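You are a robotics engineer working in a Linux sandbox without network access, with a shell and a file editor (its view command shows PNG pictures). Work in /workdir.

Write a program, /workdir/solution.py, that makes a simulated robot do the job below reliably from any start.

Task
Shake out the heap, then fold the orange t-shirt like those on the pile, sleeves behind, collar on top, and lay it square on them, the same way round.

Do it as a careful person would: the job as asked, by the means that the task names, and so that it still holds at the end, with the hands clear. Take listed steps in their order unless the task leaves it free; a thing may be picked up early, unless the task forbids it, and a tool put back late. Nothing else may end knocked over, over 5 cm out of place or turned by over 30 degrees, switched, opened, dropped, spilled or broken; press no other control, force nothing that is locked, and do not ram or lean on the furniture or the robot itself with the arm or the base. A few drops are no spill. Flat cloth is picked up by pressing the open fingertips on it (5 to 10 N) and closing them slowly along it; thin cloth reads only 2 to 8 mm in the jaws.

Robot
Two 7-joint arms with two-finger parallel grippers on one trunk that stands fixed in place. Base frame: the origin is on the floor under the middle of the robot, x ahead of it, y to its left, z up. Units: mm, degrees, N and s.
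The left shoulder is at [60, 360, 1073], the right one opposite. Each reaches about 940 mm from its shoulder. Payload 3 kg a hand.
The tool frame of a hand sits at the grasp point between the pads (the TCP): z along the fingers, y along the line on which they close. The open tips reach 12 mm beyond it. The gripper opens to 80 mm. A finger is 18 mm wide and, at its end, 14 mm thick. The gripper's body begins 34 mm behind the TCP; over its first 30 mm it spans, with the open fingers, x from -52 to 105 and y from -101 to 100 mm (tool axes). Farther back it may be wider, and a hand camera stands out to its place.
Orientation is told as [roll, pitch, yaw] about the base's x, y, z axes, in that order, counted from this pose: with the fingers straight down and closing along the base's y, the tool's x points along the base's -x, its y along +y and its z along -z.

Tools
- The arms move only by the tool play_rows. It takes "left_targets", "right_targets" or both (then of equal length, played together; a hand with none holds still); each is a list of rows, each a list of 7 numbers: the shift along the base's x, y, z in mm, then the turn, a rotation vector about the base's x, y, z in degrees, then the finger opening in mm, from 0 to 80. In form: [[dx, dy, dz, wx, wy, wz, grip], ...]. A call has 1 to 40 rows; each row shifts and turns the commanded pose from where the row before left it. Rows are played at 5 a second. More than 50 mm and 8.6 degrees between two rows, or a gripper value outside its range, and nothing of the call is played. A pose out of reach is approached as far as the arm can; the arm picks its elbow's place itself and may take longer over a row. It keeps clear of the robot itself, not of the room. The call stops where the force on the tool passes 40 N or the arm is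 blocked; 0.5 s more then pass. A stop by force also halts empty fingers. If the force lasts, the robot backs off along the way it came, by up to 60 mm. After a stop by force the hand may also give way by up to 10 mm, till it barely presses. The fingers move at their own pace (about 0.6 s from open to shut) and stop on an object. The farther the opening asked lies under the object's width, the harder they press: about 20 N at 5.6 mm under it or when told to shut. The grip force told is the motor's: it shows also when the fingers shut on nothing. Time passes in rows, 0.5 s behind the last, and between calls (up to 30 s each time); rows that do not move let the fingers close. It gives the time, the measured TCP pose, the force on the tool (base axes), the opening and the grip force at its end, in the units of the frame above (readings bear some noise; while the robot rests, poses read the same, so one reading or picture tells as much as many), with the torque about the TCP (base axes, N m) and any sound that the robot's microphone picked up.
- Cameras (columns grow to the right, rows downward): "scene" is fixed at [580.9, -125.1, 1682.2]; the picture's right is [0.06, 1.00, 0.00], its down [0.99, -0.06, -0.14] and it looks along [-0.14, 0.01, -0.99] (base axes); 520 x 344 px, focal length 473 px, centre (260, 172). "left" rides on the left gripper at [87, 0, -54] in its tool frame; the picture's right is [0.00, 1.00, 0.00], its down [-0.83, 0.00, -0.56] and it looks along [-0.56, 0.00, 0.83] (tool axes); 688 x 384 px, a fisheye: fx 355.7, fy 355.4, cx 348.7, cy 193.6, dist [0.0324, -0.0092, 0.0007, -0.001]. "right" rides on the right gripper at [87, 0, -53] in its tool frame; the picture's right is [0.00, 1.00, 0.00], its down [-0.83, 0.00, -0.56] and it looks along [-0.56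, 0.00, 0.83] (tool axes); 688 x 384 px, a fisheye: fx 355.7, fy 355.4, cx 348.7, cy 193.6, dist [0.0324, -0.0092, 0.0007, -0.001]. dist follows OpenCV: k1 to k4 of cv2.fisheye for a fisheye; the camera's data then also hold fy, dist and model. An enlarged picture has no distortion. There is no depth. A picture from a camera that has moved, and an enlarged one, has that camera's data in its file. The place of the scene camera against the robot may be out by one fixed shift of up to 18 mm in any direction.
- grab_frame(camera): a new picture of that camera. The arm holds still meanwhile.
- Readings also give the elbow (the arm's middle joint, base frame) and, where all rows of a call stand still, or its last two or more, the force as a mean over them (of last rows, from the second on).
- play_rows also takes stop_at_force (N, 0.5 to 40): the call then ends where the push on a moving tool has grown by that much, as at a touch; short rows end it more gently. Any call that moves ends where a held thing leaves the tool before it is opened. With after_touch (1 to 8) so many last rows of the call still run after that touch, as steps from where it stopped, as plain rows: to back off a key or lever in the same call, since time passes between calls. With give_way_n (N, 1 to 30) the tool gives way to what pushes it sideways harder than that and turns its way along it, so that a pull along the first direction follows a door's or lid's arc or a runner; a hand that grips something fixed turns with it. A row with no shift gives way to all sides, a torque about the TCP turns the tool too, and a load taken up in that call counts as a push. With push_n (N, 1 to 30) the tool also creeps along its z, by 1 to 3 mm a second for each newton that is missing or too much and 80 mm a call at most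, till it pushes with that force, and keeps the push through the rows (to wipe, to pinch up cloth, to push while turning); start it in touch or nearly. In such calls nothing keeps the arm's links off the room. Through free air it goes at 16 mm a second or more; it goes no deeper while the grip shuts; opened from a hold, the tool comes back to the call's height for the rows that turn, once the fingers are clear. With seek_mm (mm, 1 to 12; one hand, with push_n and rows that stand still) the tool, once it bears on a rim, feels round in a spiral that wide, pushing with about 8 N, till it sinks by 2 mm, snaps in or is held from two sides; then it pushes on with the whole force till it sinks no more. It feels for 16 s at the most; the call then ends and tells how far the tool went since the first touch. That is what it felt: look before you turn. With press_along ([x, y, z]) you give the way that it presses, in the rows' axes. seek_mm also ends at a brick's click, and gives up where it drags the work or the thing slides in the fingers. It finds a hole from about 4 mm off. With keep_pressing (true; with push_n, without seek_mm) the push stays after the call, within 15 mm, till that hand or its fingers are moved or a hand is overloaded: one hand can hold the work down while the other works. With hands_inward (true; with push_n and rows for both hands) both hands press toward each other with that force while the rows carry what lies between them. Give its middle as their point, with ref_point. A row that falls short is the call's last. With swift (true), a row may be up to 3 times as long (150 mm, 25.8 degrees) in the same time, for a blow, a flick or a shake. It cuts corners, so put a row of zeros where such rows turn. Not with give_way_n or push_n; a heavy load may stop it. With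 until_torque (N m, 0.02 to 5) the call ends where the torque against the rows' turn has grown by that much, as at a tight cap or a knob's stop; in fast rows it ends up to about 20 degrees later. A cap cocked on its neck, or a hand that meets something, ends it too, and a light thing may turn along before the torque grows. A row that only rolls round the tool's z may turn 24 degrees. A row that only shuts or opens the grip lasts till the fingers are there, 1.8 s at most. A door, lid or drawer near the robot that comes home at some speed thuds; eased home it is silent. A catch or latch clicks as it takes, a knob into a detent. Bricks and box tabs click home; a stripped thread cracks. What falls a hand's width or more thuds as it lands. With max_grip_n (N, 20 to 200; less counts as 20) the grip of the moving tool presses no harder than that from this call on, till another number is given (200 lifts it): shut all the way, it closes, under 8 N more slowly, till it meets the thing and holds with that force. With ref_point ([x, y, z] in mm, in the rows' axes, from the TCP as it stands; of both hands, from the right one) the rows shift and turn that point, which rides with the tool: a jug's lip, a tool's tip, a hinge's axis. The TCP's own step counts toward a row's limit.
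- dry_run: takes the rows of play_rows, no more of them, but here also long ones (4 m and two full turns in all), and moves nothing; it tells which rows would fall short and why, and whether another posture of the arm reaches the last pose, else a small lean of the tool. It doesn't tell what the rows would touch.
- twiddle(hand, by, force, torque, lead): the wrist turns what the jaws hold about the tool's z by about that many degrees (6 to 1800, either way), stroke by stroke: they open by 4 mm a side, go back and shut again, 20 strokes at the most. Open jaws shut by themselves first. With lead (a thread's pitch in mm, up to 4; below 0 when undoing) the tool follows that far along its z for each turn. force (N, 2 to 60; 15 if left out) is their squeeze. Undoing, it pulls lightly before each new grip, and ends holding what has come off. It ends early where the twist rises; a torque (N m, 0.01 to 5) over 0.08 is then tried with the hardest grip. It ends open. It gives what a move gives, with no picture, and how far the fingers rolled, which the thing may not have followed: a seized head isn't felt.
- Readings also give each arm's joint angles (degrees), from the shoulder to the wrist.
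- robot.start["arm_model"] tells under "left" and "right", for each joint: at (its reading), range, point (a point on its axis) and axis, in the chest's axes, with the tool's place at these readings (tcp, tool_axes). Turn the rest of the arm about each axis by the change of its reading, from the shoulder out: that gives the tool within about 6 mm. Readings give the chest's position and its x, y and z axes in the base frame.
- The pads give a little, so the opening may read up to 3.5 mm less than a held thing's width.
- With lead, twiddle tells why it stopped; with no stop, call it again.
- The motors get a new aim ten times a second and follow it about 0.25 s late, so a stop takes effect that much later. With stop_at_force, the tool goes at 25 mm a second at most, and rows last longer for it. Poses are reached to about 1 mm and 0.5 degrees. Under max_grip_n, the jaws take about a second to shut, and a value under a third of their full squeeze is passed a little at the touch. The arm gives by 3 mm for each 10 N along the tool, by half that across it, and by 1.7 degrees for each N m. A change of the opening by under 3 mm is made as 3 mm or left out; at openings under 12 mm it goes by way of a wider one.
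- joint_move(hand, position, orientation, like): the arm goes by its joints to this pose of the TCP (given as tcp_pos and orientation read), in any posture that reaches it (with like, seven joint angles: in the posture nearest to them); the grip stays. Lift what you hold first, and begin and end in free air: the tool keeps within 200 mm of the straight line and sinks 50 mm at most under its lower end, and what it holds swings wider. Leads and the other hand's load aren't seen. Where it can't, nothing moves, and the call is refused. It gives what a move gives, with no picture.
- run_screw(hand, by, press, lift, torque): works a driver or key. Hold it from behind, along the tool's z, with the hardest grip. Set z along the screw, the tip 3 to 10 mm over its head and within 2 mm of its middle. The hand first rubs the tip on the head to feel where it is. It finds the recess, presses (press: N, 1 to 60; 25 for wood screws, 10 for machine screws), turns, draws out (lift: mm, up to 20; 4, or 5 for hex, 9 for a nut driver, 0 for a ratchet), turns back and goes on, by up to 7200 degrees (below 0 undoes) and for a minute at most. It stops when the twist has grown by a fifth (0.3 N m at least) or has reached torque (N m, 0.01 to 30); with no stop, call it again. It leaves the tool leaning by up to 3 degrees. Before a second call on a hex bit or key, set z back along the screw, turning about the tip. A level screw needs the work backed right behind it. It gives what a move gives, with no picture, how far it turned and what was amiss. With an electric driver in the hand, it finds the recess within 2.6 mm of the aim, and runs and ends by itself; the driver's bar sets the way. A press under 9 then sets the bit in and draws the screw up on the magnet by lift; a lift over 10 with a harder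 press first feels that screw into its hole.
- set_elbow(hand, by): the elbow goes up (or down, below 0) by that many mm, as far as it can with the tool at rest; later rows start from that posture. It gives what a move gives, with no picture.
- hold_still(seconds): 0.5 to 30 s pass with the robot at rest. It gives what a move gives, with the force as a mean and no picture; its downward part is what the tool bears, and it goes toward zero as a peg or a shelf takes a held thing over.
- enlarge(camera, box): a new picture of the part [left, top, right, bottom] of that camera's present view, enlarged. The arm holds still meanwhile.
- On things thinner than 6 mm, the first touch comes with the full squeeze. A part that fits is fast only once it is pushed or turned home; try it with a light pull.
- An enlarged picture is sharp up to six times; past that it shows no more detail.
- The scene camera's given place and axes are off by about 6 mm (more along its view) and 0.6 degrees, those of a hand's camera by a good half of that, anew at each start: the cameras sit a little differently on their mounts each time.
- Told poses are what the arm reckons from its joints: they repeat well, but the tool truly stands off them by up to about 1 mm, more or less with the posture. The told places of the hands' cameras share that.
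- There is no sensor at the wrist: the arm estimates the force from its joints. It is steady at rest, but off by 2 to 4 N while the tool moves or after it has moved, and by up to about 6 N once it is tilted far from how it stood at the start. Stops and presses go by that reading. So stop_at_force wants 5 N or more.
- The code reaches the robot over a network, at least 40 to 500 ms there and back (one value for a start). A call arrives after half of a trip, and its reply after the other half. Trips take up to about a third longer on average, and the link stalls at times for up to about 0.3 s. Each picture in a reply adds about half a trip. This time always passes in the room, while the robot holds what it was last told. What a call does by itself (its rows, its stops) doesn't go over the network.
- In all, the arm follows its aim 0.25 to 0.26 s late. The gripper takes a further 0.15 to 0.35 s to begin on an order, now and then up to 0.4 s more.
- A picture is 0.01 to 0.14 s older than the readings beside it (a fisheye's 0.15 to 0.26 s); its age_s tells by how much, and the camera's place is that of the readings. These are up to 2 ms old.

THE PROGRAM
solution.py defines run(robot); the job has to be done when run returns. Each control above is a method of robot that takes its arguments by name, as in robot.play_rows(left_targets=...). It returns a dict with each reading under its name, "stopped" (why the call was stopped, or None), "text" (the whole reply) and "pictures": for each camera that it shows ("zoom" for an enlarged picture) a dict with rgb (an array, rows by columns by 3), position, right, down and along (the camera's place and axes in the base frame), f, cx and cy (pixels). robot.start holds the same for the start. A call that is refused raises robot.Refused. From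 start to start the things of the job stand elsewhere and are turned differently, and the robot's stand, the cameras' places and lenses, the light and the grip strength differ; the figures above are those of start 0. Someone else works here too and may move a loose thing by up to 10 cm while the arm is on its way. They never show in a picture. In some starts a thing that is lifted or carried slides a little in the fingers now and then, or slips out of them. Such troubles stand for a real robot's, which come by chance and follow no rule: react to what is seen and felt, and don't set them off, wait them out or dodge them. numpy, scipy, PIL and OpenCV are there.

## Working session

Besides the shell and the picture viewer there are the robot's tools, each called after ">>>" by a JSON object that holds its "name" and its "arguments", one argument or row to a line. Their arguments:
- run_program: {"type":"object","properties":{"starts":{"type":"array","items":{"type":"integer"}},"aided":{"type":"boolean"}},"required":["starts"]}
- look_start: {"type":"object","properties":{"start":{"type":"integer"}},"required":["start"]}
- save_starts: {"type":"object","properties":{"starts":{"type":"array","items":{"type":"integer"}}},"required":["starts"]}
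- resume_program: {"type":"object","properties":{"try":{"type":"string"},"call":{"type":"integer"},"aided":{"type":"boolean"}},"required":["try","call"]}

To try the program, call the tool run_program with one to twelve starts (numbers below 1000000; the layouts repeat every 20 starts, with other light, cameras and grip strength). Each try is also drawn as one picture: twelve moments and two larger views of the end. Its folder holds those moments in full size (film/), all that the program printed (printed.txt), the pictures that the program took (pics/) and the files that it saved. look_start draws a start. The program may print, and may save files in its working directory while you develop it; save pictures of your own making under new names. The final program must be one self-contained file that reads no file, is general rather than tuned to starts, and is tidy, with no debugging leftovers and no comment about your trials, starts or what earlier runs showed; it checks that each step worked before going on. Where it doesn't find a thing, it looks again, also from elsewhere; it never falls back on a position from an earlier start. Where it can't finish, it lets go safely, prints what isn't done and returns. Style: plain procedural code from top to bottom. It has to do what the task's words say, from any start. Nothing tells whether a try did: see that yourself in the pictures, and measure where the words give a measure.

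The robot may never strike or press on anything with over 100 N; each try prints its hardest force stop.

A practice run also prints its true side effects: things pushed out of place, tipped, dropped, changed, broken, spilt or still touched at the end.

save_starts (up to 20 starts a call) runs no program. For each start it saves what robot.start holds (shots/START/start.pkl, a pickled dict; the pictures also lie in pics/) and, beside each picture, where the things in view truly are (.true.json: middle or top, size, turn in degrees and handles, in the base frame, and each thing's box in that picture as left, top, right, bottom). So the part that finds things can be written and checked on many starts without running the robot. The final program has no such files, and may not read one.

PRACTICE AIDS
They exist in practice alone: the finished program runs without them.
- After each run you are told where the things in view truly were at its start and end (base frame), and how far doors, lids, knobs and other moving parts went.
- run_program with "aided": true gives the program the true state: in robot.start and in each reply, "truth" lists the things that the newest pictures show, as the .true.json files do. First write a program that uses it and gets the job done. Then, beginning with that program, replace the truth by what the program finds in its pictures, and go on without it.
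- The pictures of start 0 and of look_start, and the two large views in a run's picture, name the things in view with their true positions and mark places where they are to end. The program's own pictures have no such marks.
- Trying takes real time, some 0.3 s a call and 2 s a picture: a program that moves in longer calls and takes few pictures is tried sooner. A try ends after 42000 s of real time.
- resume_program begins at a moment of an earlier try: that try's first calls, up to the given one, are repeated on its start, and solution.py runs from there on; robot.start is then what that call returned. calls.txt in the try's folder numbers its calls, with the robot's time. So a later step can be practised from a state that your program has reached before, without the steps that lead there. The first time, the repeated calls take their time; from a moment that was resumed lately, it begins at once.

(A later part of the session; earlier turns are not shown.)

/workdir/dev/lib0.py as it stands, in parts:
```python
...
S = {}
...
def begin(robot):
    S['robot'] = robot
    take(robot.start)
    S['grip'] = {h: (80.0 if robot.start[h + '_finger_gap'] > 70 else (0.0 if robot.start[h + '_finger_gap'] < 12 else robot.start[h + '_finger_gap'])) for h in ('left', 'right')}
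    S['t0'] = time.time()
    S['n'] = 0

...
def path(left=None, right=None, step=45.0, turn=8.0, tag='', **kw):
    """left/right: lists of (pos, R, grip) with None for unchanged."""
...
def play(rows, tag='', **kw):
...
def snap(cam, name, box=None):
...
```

```bash
cd /workdir; ls -R runs/003_start0 | head -60; cat runs/003_start0/printed.txt | head -80; cat runs/003_start0/calls.txt
```

```text
runs/003_start0:
01_pile.pkl
01_pile.png
02_heap.pkl
02_heap.png
03_heapzoom.pkl
03_heapzoom.png
04_scenezoom.pkl
04_scenezoom.png
05_hang.pkl
05_hang.png
06_hang.pkl
06_hang.png
07_hang.pkl
07_hang.png
calls.txt
film
film.png
pics
printed.txt
solution.py

runs/003_start0/film:
00_0s.png
01_0s.png
02_7s.png
03_7s.png
04_7s.png
05_14s.png
06_14s.png
07_19s.png
08_19s.png
09_19s.png
10_22s.png
11_22s.png

runs/003_start0/pics:
000_left.json
000_left.png
000_right.json
000_right.png
000_scene.json
000_scene.png
002_left.json
002_left.png
003_right.json
003_right.png
004_zoom.json
004_zoom.png
005_zoom.json
005_zoom.png
013_left.json
013_left.png
014_scene.json
014_scene.png
016_left.json
016_left.png
['Refused', 'start']
[    4s real, clock 2.4] look (8 rows) stopped=None pics=[]
      left [639.9, 420.8, 1149.4] [-0.1, 33.7, -0.1] F [-0.9, 0.8, -0.7] gap 79.9 0.0 J [-1.6, 32.2, -5.0, 59.2, -1.2, 122.2, -7.1]
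      right [560.2, -139.1, 1149.8] [0.2, 34.0, -0.1] F [0.7, 0.5, 0.4] gap 79.9 0.0 J [5.8, 20.9, 16.7, 78.2, 7.6, 113.0, 24.3]
      truth {'own_corners': [[691.0, -145.0, 741.0], [619.0, -154.0, 741.0], [563.0, -51.0, 741.0], [667.0, -226.0, 741.0]], 'neck': [528.0, -127.0, 745.0], 'lies_open': 0.2, 'top_z': 851.0}
clock: 2.4
left_tcp_pos: [639.9, 420.8, 1149.4]
left_orientation: [-0.1, 33.7, -0.1]
left_wrist_force: [-0.9, 0.8, -0.7]
left_moment: [-0.01, -0.24, 0.04]
left_finger_gap: 79.9
left_grip_force: 0.0
left_joint angles: [-1.6, 32.2, -5.0, 59.2, -1.2, 122.2, -7.1]
left_elbow: [298.0, 374.2, 1296.2]
right_tcp_pos: [560.2, -139.1, 1149.8]
right_orientation: [0.2, 34.0, -0.1]
right_wrist_force: [0.7, 0.5, 0.4]
right_moment: [-0.02, 0.27, -0.09]
right_finger_gap: 79.9
right_grip_force: 0.0
right_joint angles: [5.8, 20.9, 16.7, 78.2, 7.6, 113.0, 24.3]
right_elbow: [242.7, -317.0, 1340.0]
left joints allow a turn about the tool's z of: [210.0, -130.0]
right joints allow a turn about the tool's z of: [100.0, -280.0]
chest position: [0.5, 0.6, 1072.9]
chest axes: [[1.0, 0.0003, -0.0003], [-0.0003, 1.0, -0.0002], [0.0003, 0.0002, 1.0]]
[    9s real] snap pile (384, 688, 3)
[   12s real] snap heap (384, 688, 3)
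[   14s real] snap heapzoom (688, 688, 3)
[   15s real] snap scenezoom (344, 520, 3)
[   19s real, clock 6.6] above (6 rows) stopped=None pics=[]
      left [640.2, 420.3, 1150.2] [-0.1, 34.1, -0.1] F [-0.2, 0.2, -0.2] gap 79.9 0.0 J [-1.7, 32.9, -5.0, 58.1, -1.2, 123.0, -7.1]
      right [619.6, -145.3, 900.3] [-0.3, 0.3, -0.1] F [-0.7, -0.8, -0.5] gap 79.9 0.0 J [9.0, 22.1, 12.4, 116.0, -7.1, 42.9, 25.9]
      truth {'own_corners': [[691.0, -145.0, 741.0], [619.0, -154.0, 741.0], [563.0, -51.0, 741.0], [667.0, -226.0, 741.0]], 'neck': [528.0, -127.0, 745.0], 'lies_open': 0.2, 'top_z': 851.0}
[   31s real, clock 8.1] down (3 rows) stopped=None pics=[]
      left [639.7, 420.5, 1150.5] [-0.1, 34.1, -0.2] F [-1.3, 0.5, -0.4] gap 79.9 0.1 J [-1.6, 32.8, -5.0, 58.1, -1.2, 123.0, -7.1]
      right [620.2, -145.3, 790.6] [-0.4, 0.0, 0.2] F [-1.2, 1.1, 0.1] gap 79.9 0.1 J [11.4, 35.0, 9.3, 114.9, -11.0, 31.1, 28.3]
      truth {'own_corners': [[691.0, -144.0, 741.0], [619.0, -152.0, 741.0], [562.0, -51.0, 741.0], [667.0, -226.0, 741.0]], 'neck': [528.0, -127.0, 745.0], 'lies_open': 0.2, 'top_z': 824.0}
clock: 8.1
left_tcp_pos: [639.7, 420.5, 1150.5]
left_orientation: [-0.1, 34.1, -0.2]
left_wrist_force: [-1.3, 0.5, -0.4]
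left_moment: [-0.11, -0.39, 0.1]
left_finger_gap: 79.9
left_grip_force: 0.1
left_joint angles: [-1.6, 32.8, -5.0, 58.1, -1.2, 123.0, -7.1]
left_elbow: [299.9, 374.0, 1294.0]
right_tcp_pos: [620.2, -145.3, 790.6]
right_orientation: [-0.4, 0.0, 0.2]
right_wrist_force: [-1.2, 1.1, 0.1]
right_moment: [-0.13, -0.04, -0.03]
right_finger_gap: 79.9
right_grip_force: 0.1
right_joint angles: [11.4, 35.0, 9.3, 114.9, -11.0, 31.1, 28.3]
right_elbow: [299.9, -298.2, 1285.1]
right joints allow a turn about the tool's z of: [130.0, -270.0]
chest position: [-0.2, 0.4, 1072.9]
chest axes: [[1.0, 0.0, 0.0003], [0.0, 1.0, -0.0001], [-0.0003, 0.0001, 1.0]]
[   91s real, clock 11.4] close (1 rows) stopped=None pics=[]
      left [640.1, 420.3, 1150.2] [-0.1, 34.1, -0.1] F [-1.2, 0.2, -1.3] gap 79.9 0.0 J [-1.6, 32.9, -5.0, 58.1, -1.2, 123.0, -7.1]
      right [620.0, -145.4, 790.4] [-0.5, 0.0, 0.3] F [-1.3, 0.4, 0.1] gap 10.3 19.6 J [11.5, 34.9, 9.2, 115.0, -11.1, 31.1, 28.4]
      truth {'own_corners': [[695.0, -145.0, 741.0], [624.0, -142.0, 742.0], [571.0, -53.0, 741.0], [667.0, -226.0, 741.0]], 'neck': [527.0, -127.0, 745.0], 'lies_open': 0.19, 'top_z': 826.0}
[  151s real, clock 14.4] lift (11 rows) stopped=None pics=[]
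      left [559.8, 329.7, 999.0] [-0.1, 0.0, 0.2] F [-1.9, 0.6, 0.3] gap 79.9 0.0 J [4.3, -2.8, -0.9, 133.3, 0.0, 49.5, 3.6]
      right [620.3, -145.4, 1249.5] [-0.6, 0.1, 0.2] F [-0.1, -0.1, -1.0] gap 10.3 19.8 J [9.3, 8.9, 13.3, 81.1, -2.5, 90.6, 22.2]
      truth {'own_corners': [[672.0, -114.0, 1120.0], [639.0, -151.0, 1168.0], [552.0, -101.0, 1122.0], [705.0, -140.0, 1019.0]], 'neck': [522.0, -156.0, 1136.0], 'lies_open': 0.13, 'top_z': 1285.0}
[  215s real, clock 17.9] side look (13 rows) stopped=None pics=[]
      left [600.5, 280.1, 1050.4] [0.7, 56.1, 90.5] F [-1.2, 1.0, -1.9] gap 79.9 0.1 J [-2.6, 6.9, -5.3, 120.6, 58.4, 76.1, 54.4]
      right [620.1, -145.5, 1249.5] [-0.5, 0.0, 0.2] F [-0.7, 0.0, -0.3] gap 10.3 19.0 J [9.3, 8.8, 13.3, 81.2, -2.5, 90.4, 22.2]
      truth {'own_corners': [[673.0, -115.0, 1121.0], [639.0, -152.0, 1168.0], [551.0, -101.0, 1123.0], [705.0, -140.0, 1020.0]], 'neck': [521.0, -156.0, 1136.0], 'lies_open': 0.13, 'top_z': 1285.0}
[  225s real] snap hang (384, 688, 3)
[  233s real] snap hang (344, 520, 3)
[  282s real, clock 21.4] shake (8 rows) stopped=None pics=[]
      left [601.0, 280.9, 1049.5] [0.4, 56.0, 90.1] F [-0.6, 2.0, -1.0] gap 79.9 0.0 J [-2.6, 6.9, -5.4, 120.6, 58.4, 76.1, 54.0]
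      right [620.8, -146.5, 1250.9] [-0.2, -0.3, 0.2] F [0.0, -0.3, -3.6] gap 10.3 19.1 J [9.6, 8.4, 12.7, 81.5, -2.2, 90.1, 22.0]
      truth {'own_corners': [[653.0, -108.0, 1112.0], [639.0, -151.0, 1166.0], [558.0, -95.0, 1120.0], [703.0, -132.0, 1010.0]], 'neck': [529.0, -151.0, 1128.0], 'lies_open': 0.12, 'top_z': 1284.0}
[  289s real] snap hang (384, 688, 3)
1 2.4 s play_rows
2 2.8 s grab_frame
3 3.3 s grab_frame
4 3.8 s enlarge
5 4.3 s enlarge
6 6.6 s play_rows
7 8.1 s play_rows
8 11.4 s play_rows
9 14.4 s play_rows
10 17.9 s play_rows
11 18.3 s grab_frame
12 18.8 s grab_frame
13 21.4 s play_rows
14 21.6 s grab_frame
```

View /workdir/runs/003_start0/film.png

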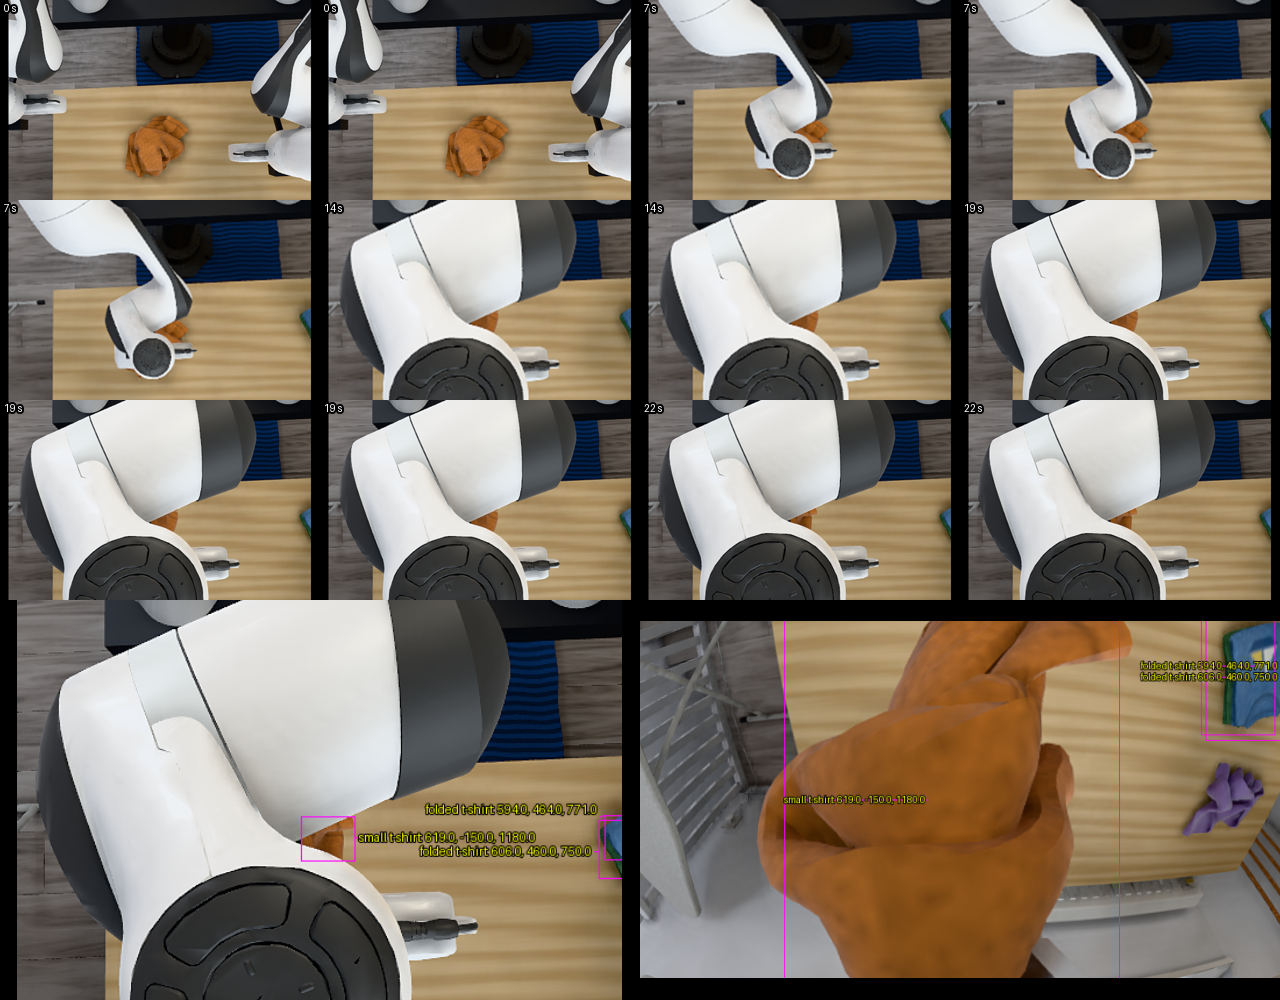

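```bash
cd /workdir; cat > dev/mont.py <<'EOF'
import sys,cv2,numpy as np,os
def mont(files,out,cols=3,w=688,label=True):
    ims=[]
    for f in files:
        im=cv2.imread(f) if isinstance(f,str) else f
        im=cv2.resize(im,(w,int(im.shape[0]*w/im.shape[1])),interpolation=cv2.INTER_AREA)
        if label and isinstance(f,str): cv2.putText(im,'/'.join(f.split('/')[-2:]),(3,14),0,0.45,(255,255,255),1)
        ims.append(im)
    rows=[]
    for i in range(0,len(ims),cols):
        r=ims[i:i+cols]; h=max(x.shape[0] for x in r)
        R=np.zeros((h,w*cols,3),np.uint8)
        for j,x in enumerate(r): R[:x.shape[0],j*w:(j+1)*w]=x
        rows.append(R)
    cv2.imwrite(out,np.vstack(rows))
if __name__=='__main__':
    mont(sys.argv[4:],sys.argv[1],int(sys.argv[2]),int(sys.argv[3]))
EOF
python3 dev/mont.py pics/m.png 2 688 runs/003_start0/0[123457]*.png; cat runs/003_start0/pics/004_zoom.json
```

```text
{"position": [518.1, -140.3, 1243.2], "right": [0.0043, 1.0, 0.0016], "down": [1.0, -0.0043, 0.0049], "along": [0.0049, 0.0015, -1.0], "f": 729.9, "cx": 340.6, "cy": 353.0, "age_s": 0.206}
```

View /workdir/pics/m.png

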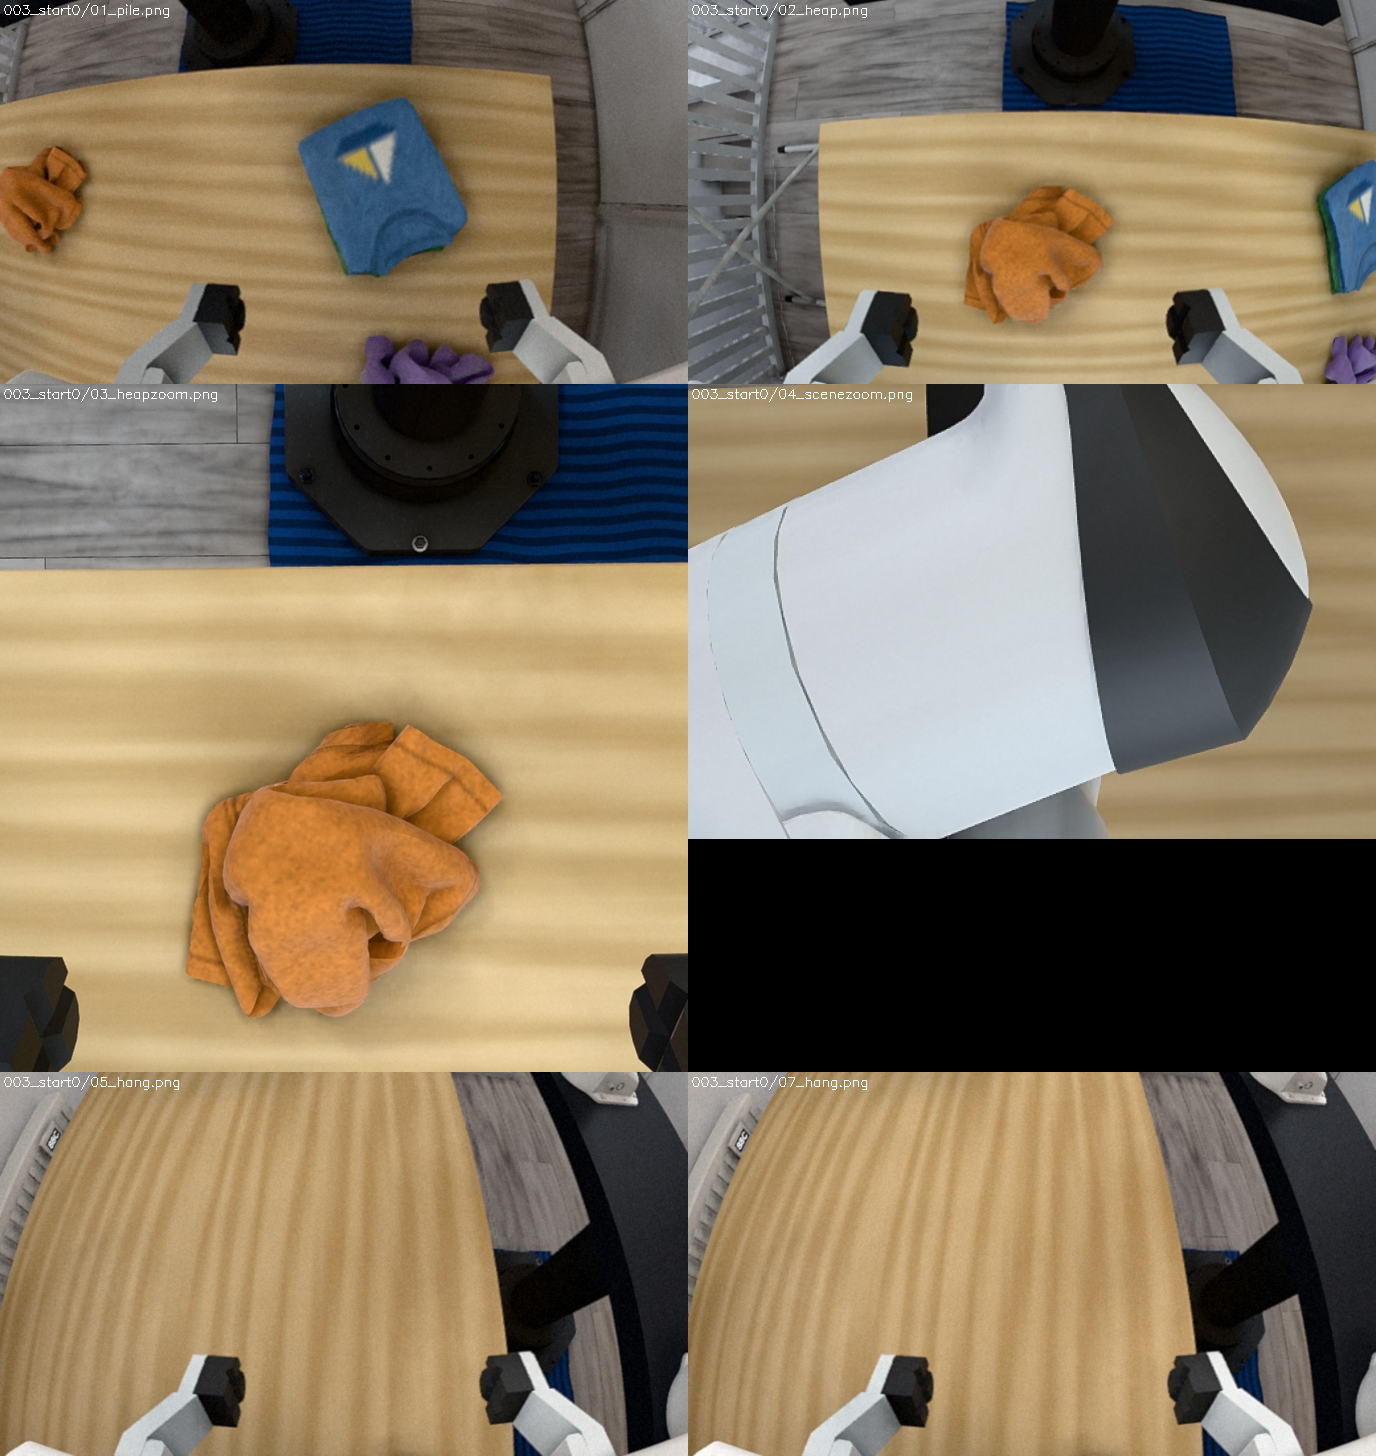

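```bash
cd /workdir/dev && cat > geo.py <<'EOF'
import numpy as np, cv2, pickle, json
from scipy.spatial.transform import Rotation as Rot
R0=np.diag([-1.,1,-1])
def ori(roll=0,pitch=0,yaw=0): return Rot.from_euler('xyz',[roll,pitch,yaw],degrees=True).as_matrix()@R0
def project(p,P):
    d=np.asarray(P,float)-np.asarray(p['position'])
    x,y,z=d@np.asarray(p['right']),d@np.asarray(p['down']),d@np.asarray(p['along'])
    if p.get('model')=='fisheye':
        r=np.hypot(x,y)+1e-9; t=np.arctan2(r,z); k=p['dist']
        s=t*(1+k[0]*t**2+k[1]*t**4+k[2]*t**6+k[3]*t**8)/r
        s=np.where(t<1.3,s,1e3)
    else: s=1/np.maximum(z,1e-6)
    return np.stack([p['cx']+p['f']*x*s,p['cy']+p.get('fy',p['f'])*y*s],-1)
def ortho(p,z=741,x0=200,x1=1200,y0=-700,y1=900,res=1.0):
    # picture: up = +x, left = +y
    xs=np.arange(x1,x0,-res); ys=np.arange(y1,y0,-res)
    X,Y=np.meshgrid(xs,ys,indexing='ij')
    uv=project(p,np.stack([X,Y,np.full_like(X,z)],-1)).astype(np.float32)
    return cv2.remap(p['rgb'],uv[...,0],uv[...,1],cv2.INTER_LINEAR)
def load(f):
    p=json.load(open(f[:-4]+'.json')); p['rgb']=cv2.imread(f)[...,::-1].copy(); return p
_s=pickle.load(open('/workdir/shots/0/start.pkl','rb')); AM=_s['arm_model']; CH=np.array([0,0,1073.])
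def fk(h,q,full=False):
    m=AM[h]; R=np.eye(3); t=np.zeros(3); pts=[];axs=[]
    for i in range(7):
        a=R@np.array(m['axis'][i]); a/=np.linalg.norm(a); p=R@np.array(m['point'][i])+t
        pts.append(p+CH);axs.append(a)
        Q=Rot.from_rotvec(a*np.radians(q[i]-m['at'][i])).as_matrix()
        R=Q@R; t=Q@(t-p)+p
    P=R@np.array(m['tcp'])+t+CH; T=R@np.array(m['tool_axes']).T
    return (P,T,np.array(pts),np.array(axs)) if full else (P,T)
def ik(h,P,T,q=None,it=60):
    m=AM[h]; q=np.array(m['at'] if q is None else q,float); lo,hi=np.array(m['range']).T
    for _ in range(it):
        p,t,pts,axs=fk(h,q,True)
        e=np.r_[(P-p)/300,Rot.from_matrix(T@t.T).as_rotvec()]
        if np.linalg.norm(e)<1e-3: break
        J=np.vstack([np.cross(axs,p-pts).T/300,axs.T])
        w=np.ones(7)
        for _ in range(2):
            Jw=J*w; dq=np.degrees(w*(Jw.T@np.linalg.solve(Jw@Jw.T+1e-3*np.eye(6),e)))
            w=np.where(((q>=hi-1)&(dq>0))|((q<=lo+1)&(dq<0)),0,w)
        dq*=min(1,15/np.abs(dq).max())
        q=np.clip(q+dq,lo+1,hi-1)
    return q,np.linalg.norm(e[:3])*300,np.degrees(np.linalg.norm(e[3:]))
EOF
python3 -c "
from geo import *
out=[]
for f in ['../runs/003_start0/pics/002_left.png','../runs/003_start0/pics/003_right.png','../shots/13/pics/000_left.png','../shots/17/pics/000_scene.png']:
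    o=ortho(load(f),738,200,1300,res=2.0)[...,::-1].copy()
    for x in range(200,1300,100): cv2.line(o,(0,(1300-x)//2),(10,(1300-x)//2),(0,0,255)); cv2.putText(o,str(x),(12,(1300-x)//2+4),0,.4,(0,0,255))
    for y in range(-600,900,100): cv2.line(o,((900-y)//2,0),((900-y)//2,10),(0,0,255)); cv2.putText(o,str(y),((900-y)//2-12,22),0,.4,(0,0,255))
    out.append(o)
cv2.imwrite('../pics/m.png',np.vstack([np.hstack(out[:2]),np.hstack(out[2:])]))
for z in (750,900,1100,1250,1350):
  print('z',z,'right arm, fingers down; max x by y')
  print([ (y,max([0]+[x for x in range(300,1000,25) if ik('right',np.array([x,y,z]),ori(),it=30)[1]<2])) for y in (-400,-200,0,100,200,300,400,500)])
"
```

```text
z 750 right arm, fingers down; max x by y
[(-400, 850), (-200, 825), (0, 750), (100, 700), (200, 625), (300, 500), (400, 300), (500, 0)]
z 900 right arm, fingers down; max x by y
[(-400, 850), (-200, 850), (0, 775), (100, 725), (200, 625), (300, 525), (400, 325), (500, 0)]
z 1100 right arm, fingers down; max x by y
[(-400, 825), (-200, 800), (0, 725), (100, 675), (200, 575), (300, 450), (400, 0), (500, 0)]
z 1250 right arm, fingers down; max x by y
[(-400, 750), (-200, 725), (0, 650), (100, 575), (200, 475), (300, 0), (400, 0), (500, 0)]
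z 1350 right arm, fingers down; max x by y
[(-400, 675), (-200, 650), (0, 550), (100, 475), (200, 325), (300, 0), (400, 0), (500, 0)]
```

View /workdir/pics/m.png

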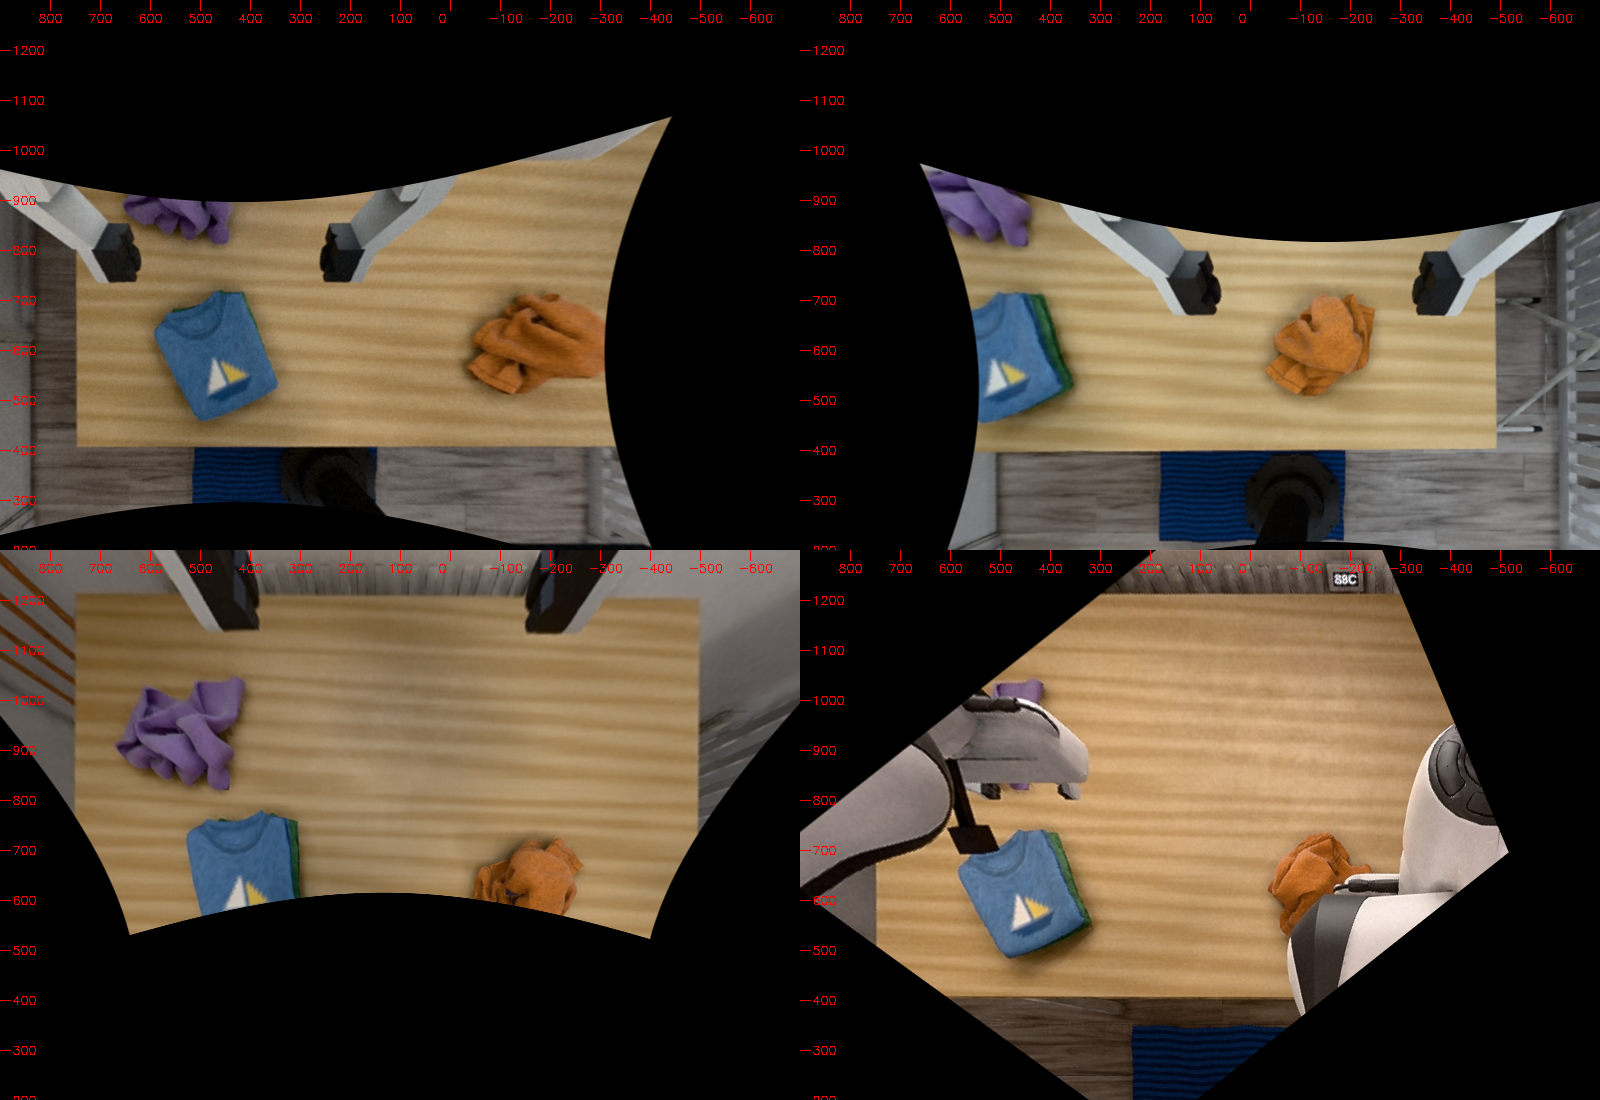

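```bash
cd /workdir/dev && cat >> lib0.py <<'EOF'

TABLE = 738.0
SIDE = {'left': 1.0, 'right': -1.0}
OTHER = {'left': 'right', 'right': 'left'}

def truth():
    for x in S['last'].get('truth', []):
        if x['name'].startswith('small'):
            S['truth'] = x
    t = S['truth']
    return np.array(t['own_corners'] + [t['neck'], t['centre']], float)

def wrap(a, mid=0.0):
    return (a - mid + 90) % 180 - 90 + mid

def pinch(h, p, yaw, gap=50, force=7, n=6):
    R = ori(0, 0, yaw)
    path(**{h: [([p[0], p[1], 850], R, gap), ([p[0], p[1], TABLE + 24], R, gap)]}, tag='to pinch')
    rows = [[0, 0, 0, 0, 0, 0, gap]] + [[0, 0, 0, 0, 0, 0, float(g)] for g in np.linspace(gap, 0, n + 1)[1:]] + [[0] * 7] * 2
    r = play({h: rows}, 'pinch', push_n=force)
    print(r['text'][:300])
    return r
EOF
cat > e2.py <<'EOF'

def run(robot):
    begin(robot)
    T = truth()
    h = 'left' if T[2, 1] > -140 else 'right'
    o = OTHER[h]
    s = SIDE[h]
    d = T[5, :2] - T[2, :2]; d /= np.linalg.norm(d)
    across = T[4, 2] > 770
    ang = np.degrees(np.arctan2(d[1], d[0]))
    path(**{o: [([560, -s * 380 - 50, 1100], ori(0, -50, s * 80))]}, tag='side')
    pinch(h, T[2, :2] + 18 * d, wrap(ang if across else ang + 90, -s * 20))
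    path(**{h: [([S[h][0][0], S[h][0][1], 900], None), ([540, s * 100 - 50, 1390], ori(0, -30, -s * 30))]}, tag='lift')
    snap(o, 'hang')
    play({h: [[0, 0, -90, 0, 0, 0, 0], [0, 0, 90, 0, 0, 0, 0]] * 2 + [[0] * 7] * 3}, 'shake', swift=True)
    snap(o, 'hang')
    T = truth()
    far = int(np.argmin(T[:4, 2]))
    L = np.linalg.norm(T[far] - S[h][0])
    print('far', far, L)
    path(**{h: [([600, -100, 738 + L - 30], ori(0, -30, -s * 30)), ([600, -100 + s * 330, 830], ori(0, 0, 0))],
            o: [([600, -s * 380 - 50, 1150], ori(0, 20, 0)), ([620, -100 - s * 200, 1150], ori(0, 25, 0))]}, tag='lay')
    snap(o, 'strip')
    snap(o, 'stripzoom', [120, 40, 570, 300])
    T = truth()
    d = S[h][0][:2] - T[far, :2]; d /= np.linalg.norm(d)
    ang = np.degrees(np.arctan2(d[1], d[0]))
    pinch(o, T[far, :2] + 22 * d, wrap(ang if across else ang + 90, s * 20))
    W = L - 35
    path(**{h: [([700, -100 + s * W / 2, 1150], ori(0, 0, 0))], o: [([700, -100 - s * W / 2, 1150], ori(0, 0, 0))]}, tag='spread')
    snap('scene', 'diag')
    path(**{h: [([760, -100 + s * W / 2, 1050], None), ([470, -100 + s * W / 2, 775], None)], o: [([760, -100 - s * W / 2, 1050], None), ([470, -100 - s * W / 2, 775], None)]}, tag='lay diag')
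    play({o: [[0, 0, 0, 0, 0, 0, 40]] * 3}, 'let go')
    path(**{o: [([470, -100 - s * W / 2, 900], None), ([620, -100 - s * 120, 1200], ori(0, 25, 0), 80)]}, tag='look')
    snap(o, 'diag')
    snap(o, 'diagzoom', [120, 20, 570, 330])
    T = truth()
    d = T[5, :2] - T[3, :2]; d /= np.linalg.norm(d)
    ang = np.degrees(np.arctan2(d[1], d[0]))
    pinch(o, T[3, :2] + 18 * d, wrap(ang if across else ang + 90, s * 20))
    W = 400
    path(**{h: [([640, -80 + s * W / 2, 1230], ori(0, 0, 0))], o: [([640, -80 - s * W / 2, 1230], ori(0, 0, 0))]}, tag='spread')
    for i in range(5):
        r = play({h: [[0, s * 10, 0, 0, 0, 0, 0]], o: [[0, -s * 10, 0, 0, 0, 0, 0]]}, 'stretch')
        W += 20
        if r['right_wrist_force'][1] - r['left_wrist_force'][1] > 5:
            break
    snap('scene', 'span')
    path(**{h: [([740, -80 + s * W / 2, 1120], None), ([450, -80 + s * W / 2, 775], None)], o: [([740, -80 - s * W / 2, 1120], None), ([450, -80 - s * W / 2, 775], None)]}, tag='lay flat')
    play({o: [[0, 0, 0, 0, 0, 0, 40]] * 3, h: [[0, 0, 0, 0, 0, 0, 40]] * 3}, 'let go')
    path(left=[(S['left'][0] + [0, 0, 100], None), ([500, 350, 1100], ori(), 80)], right=[(S['right'][0] + [0, 0, 100], None), ([600, -100, 1250], ori(0, 20, 0), 80)], tag='look')
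    snap('right', 'flat')
    snap('right', 'flatzoom', [120, 20, 570, 330])
    robot.hold_still(seconds=3)
    snap('scene', 'flat')
EOF
cat lib0.py e2.py > ../solution.py
```

```text
(no output)
```

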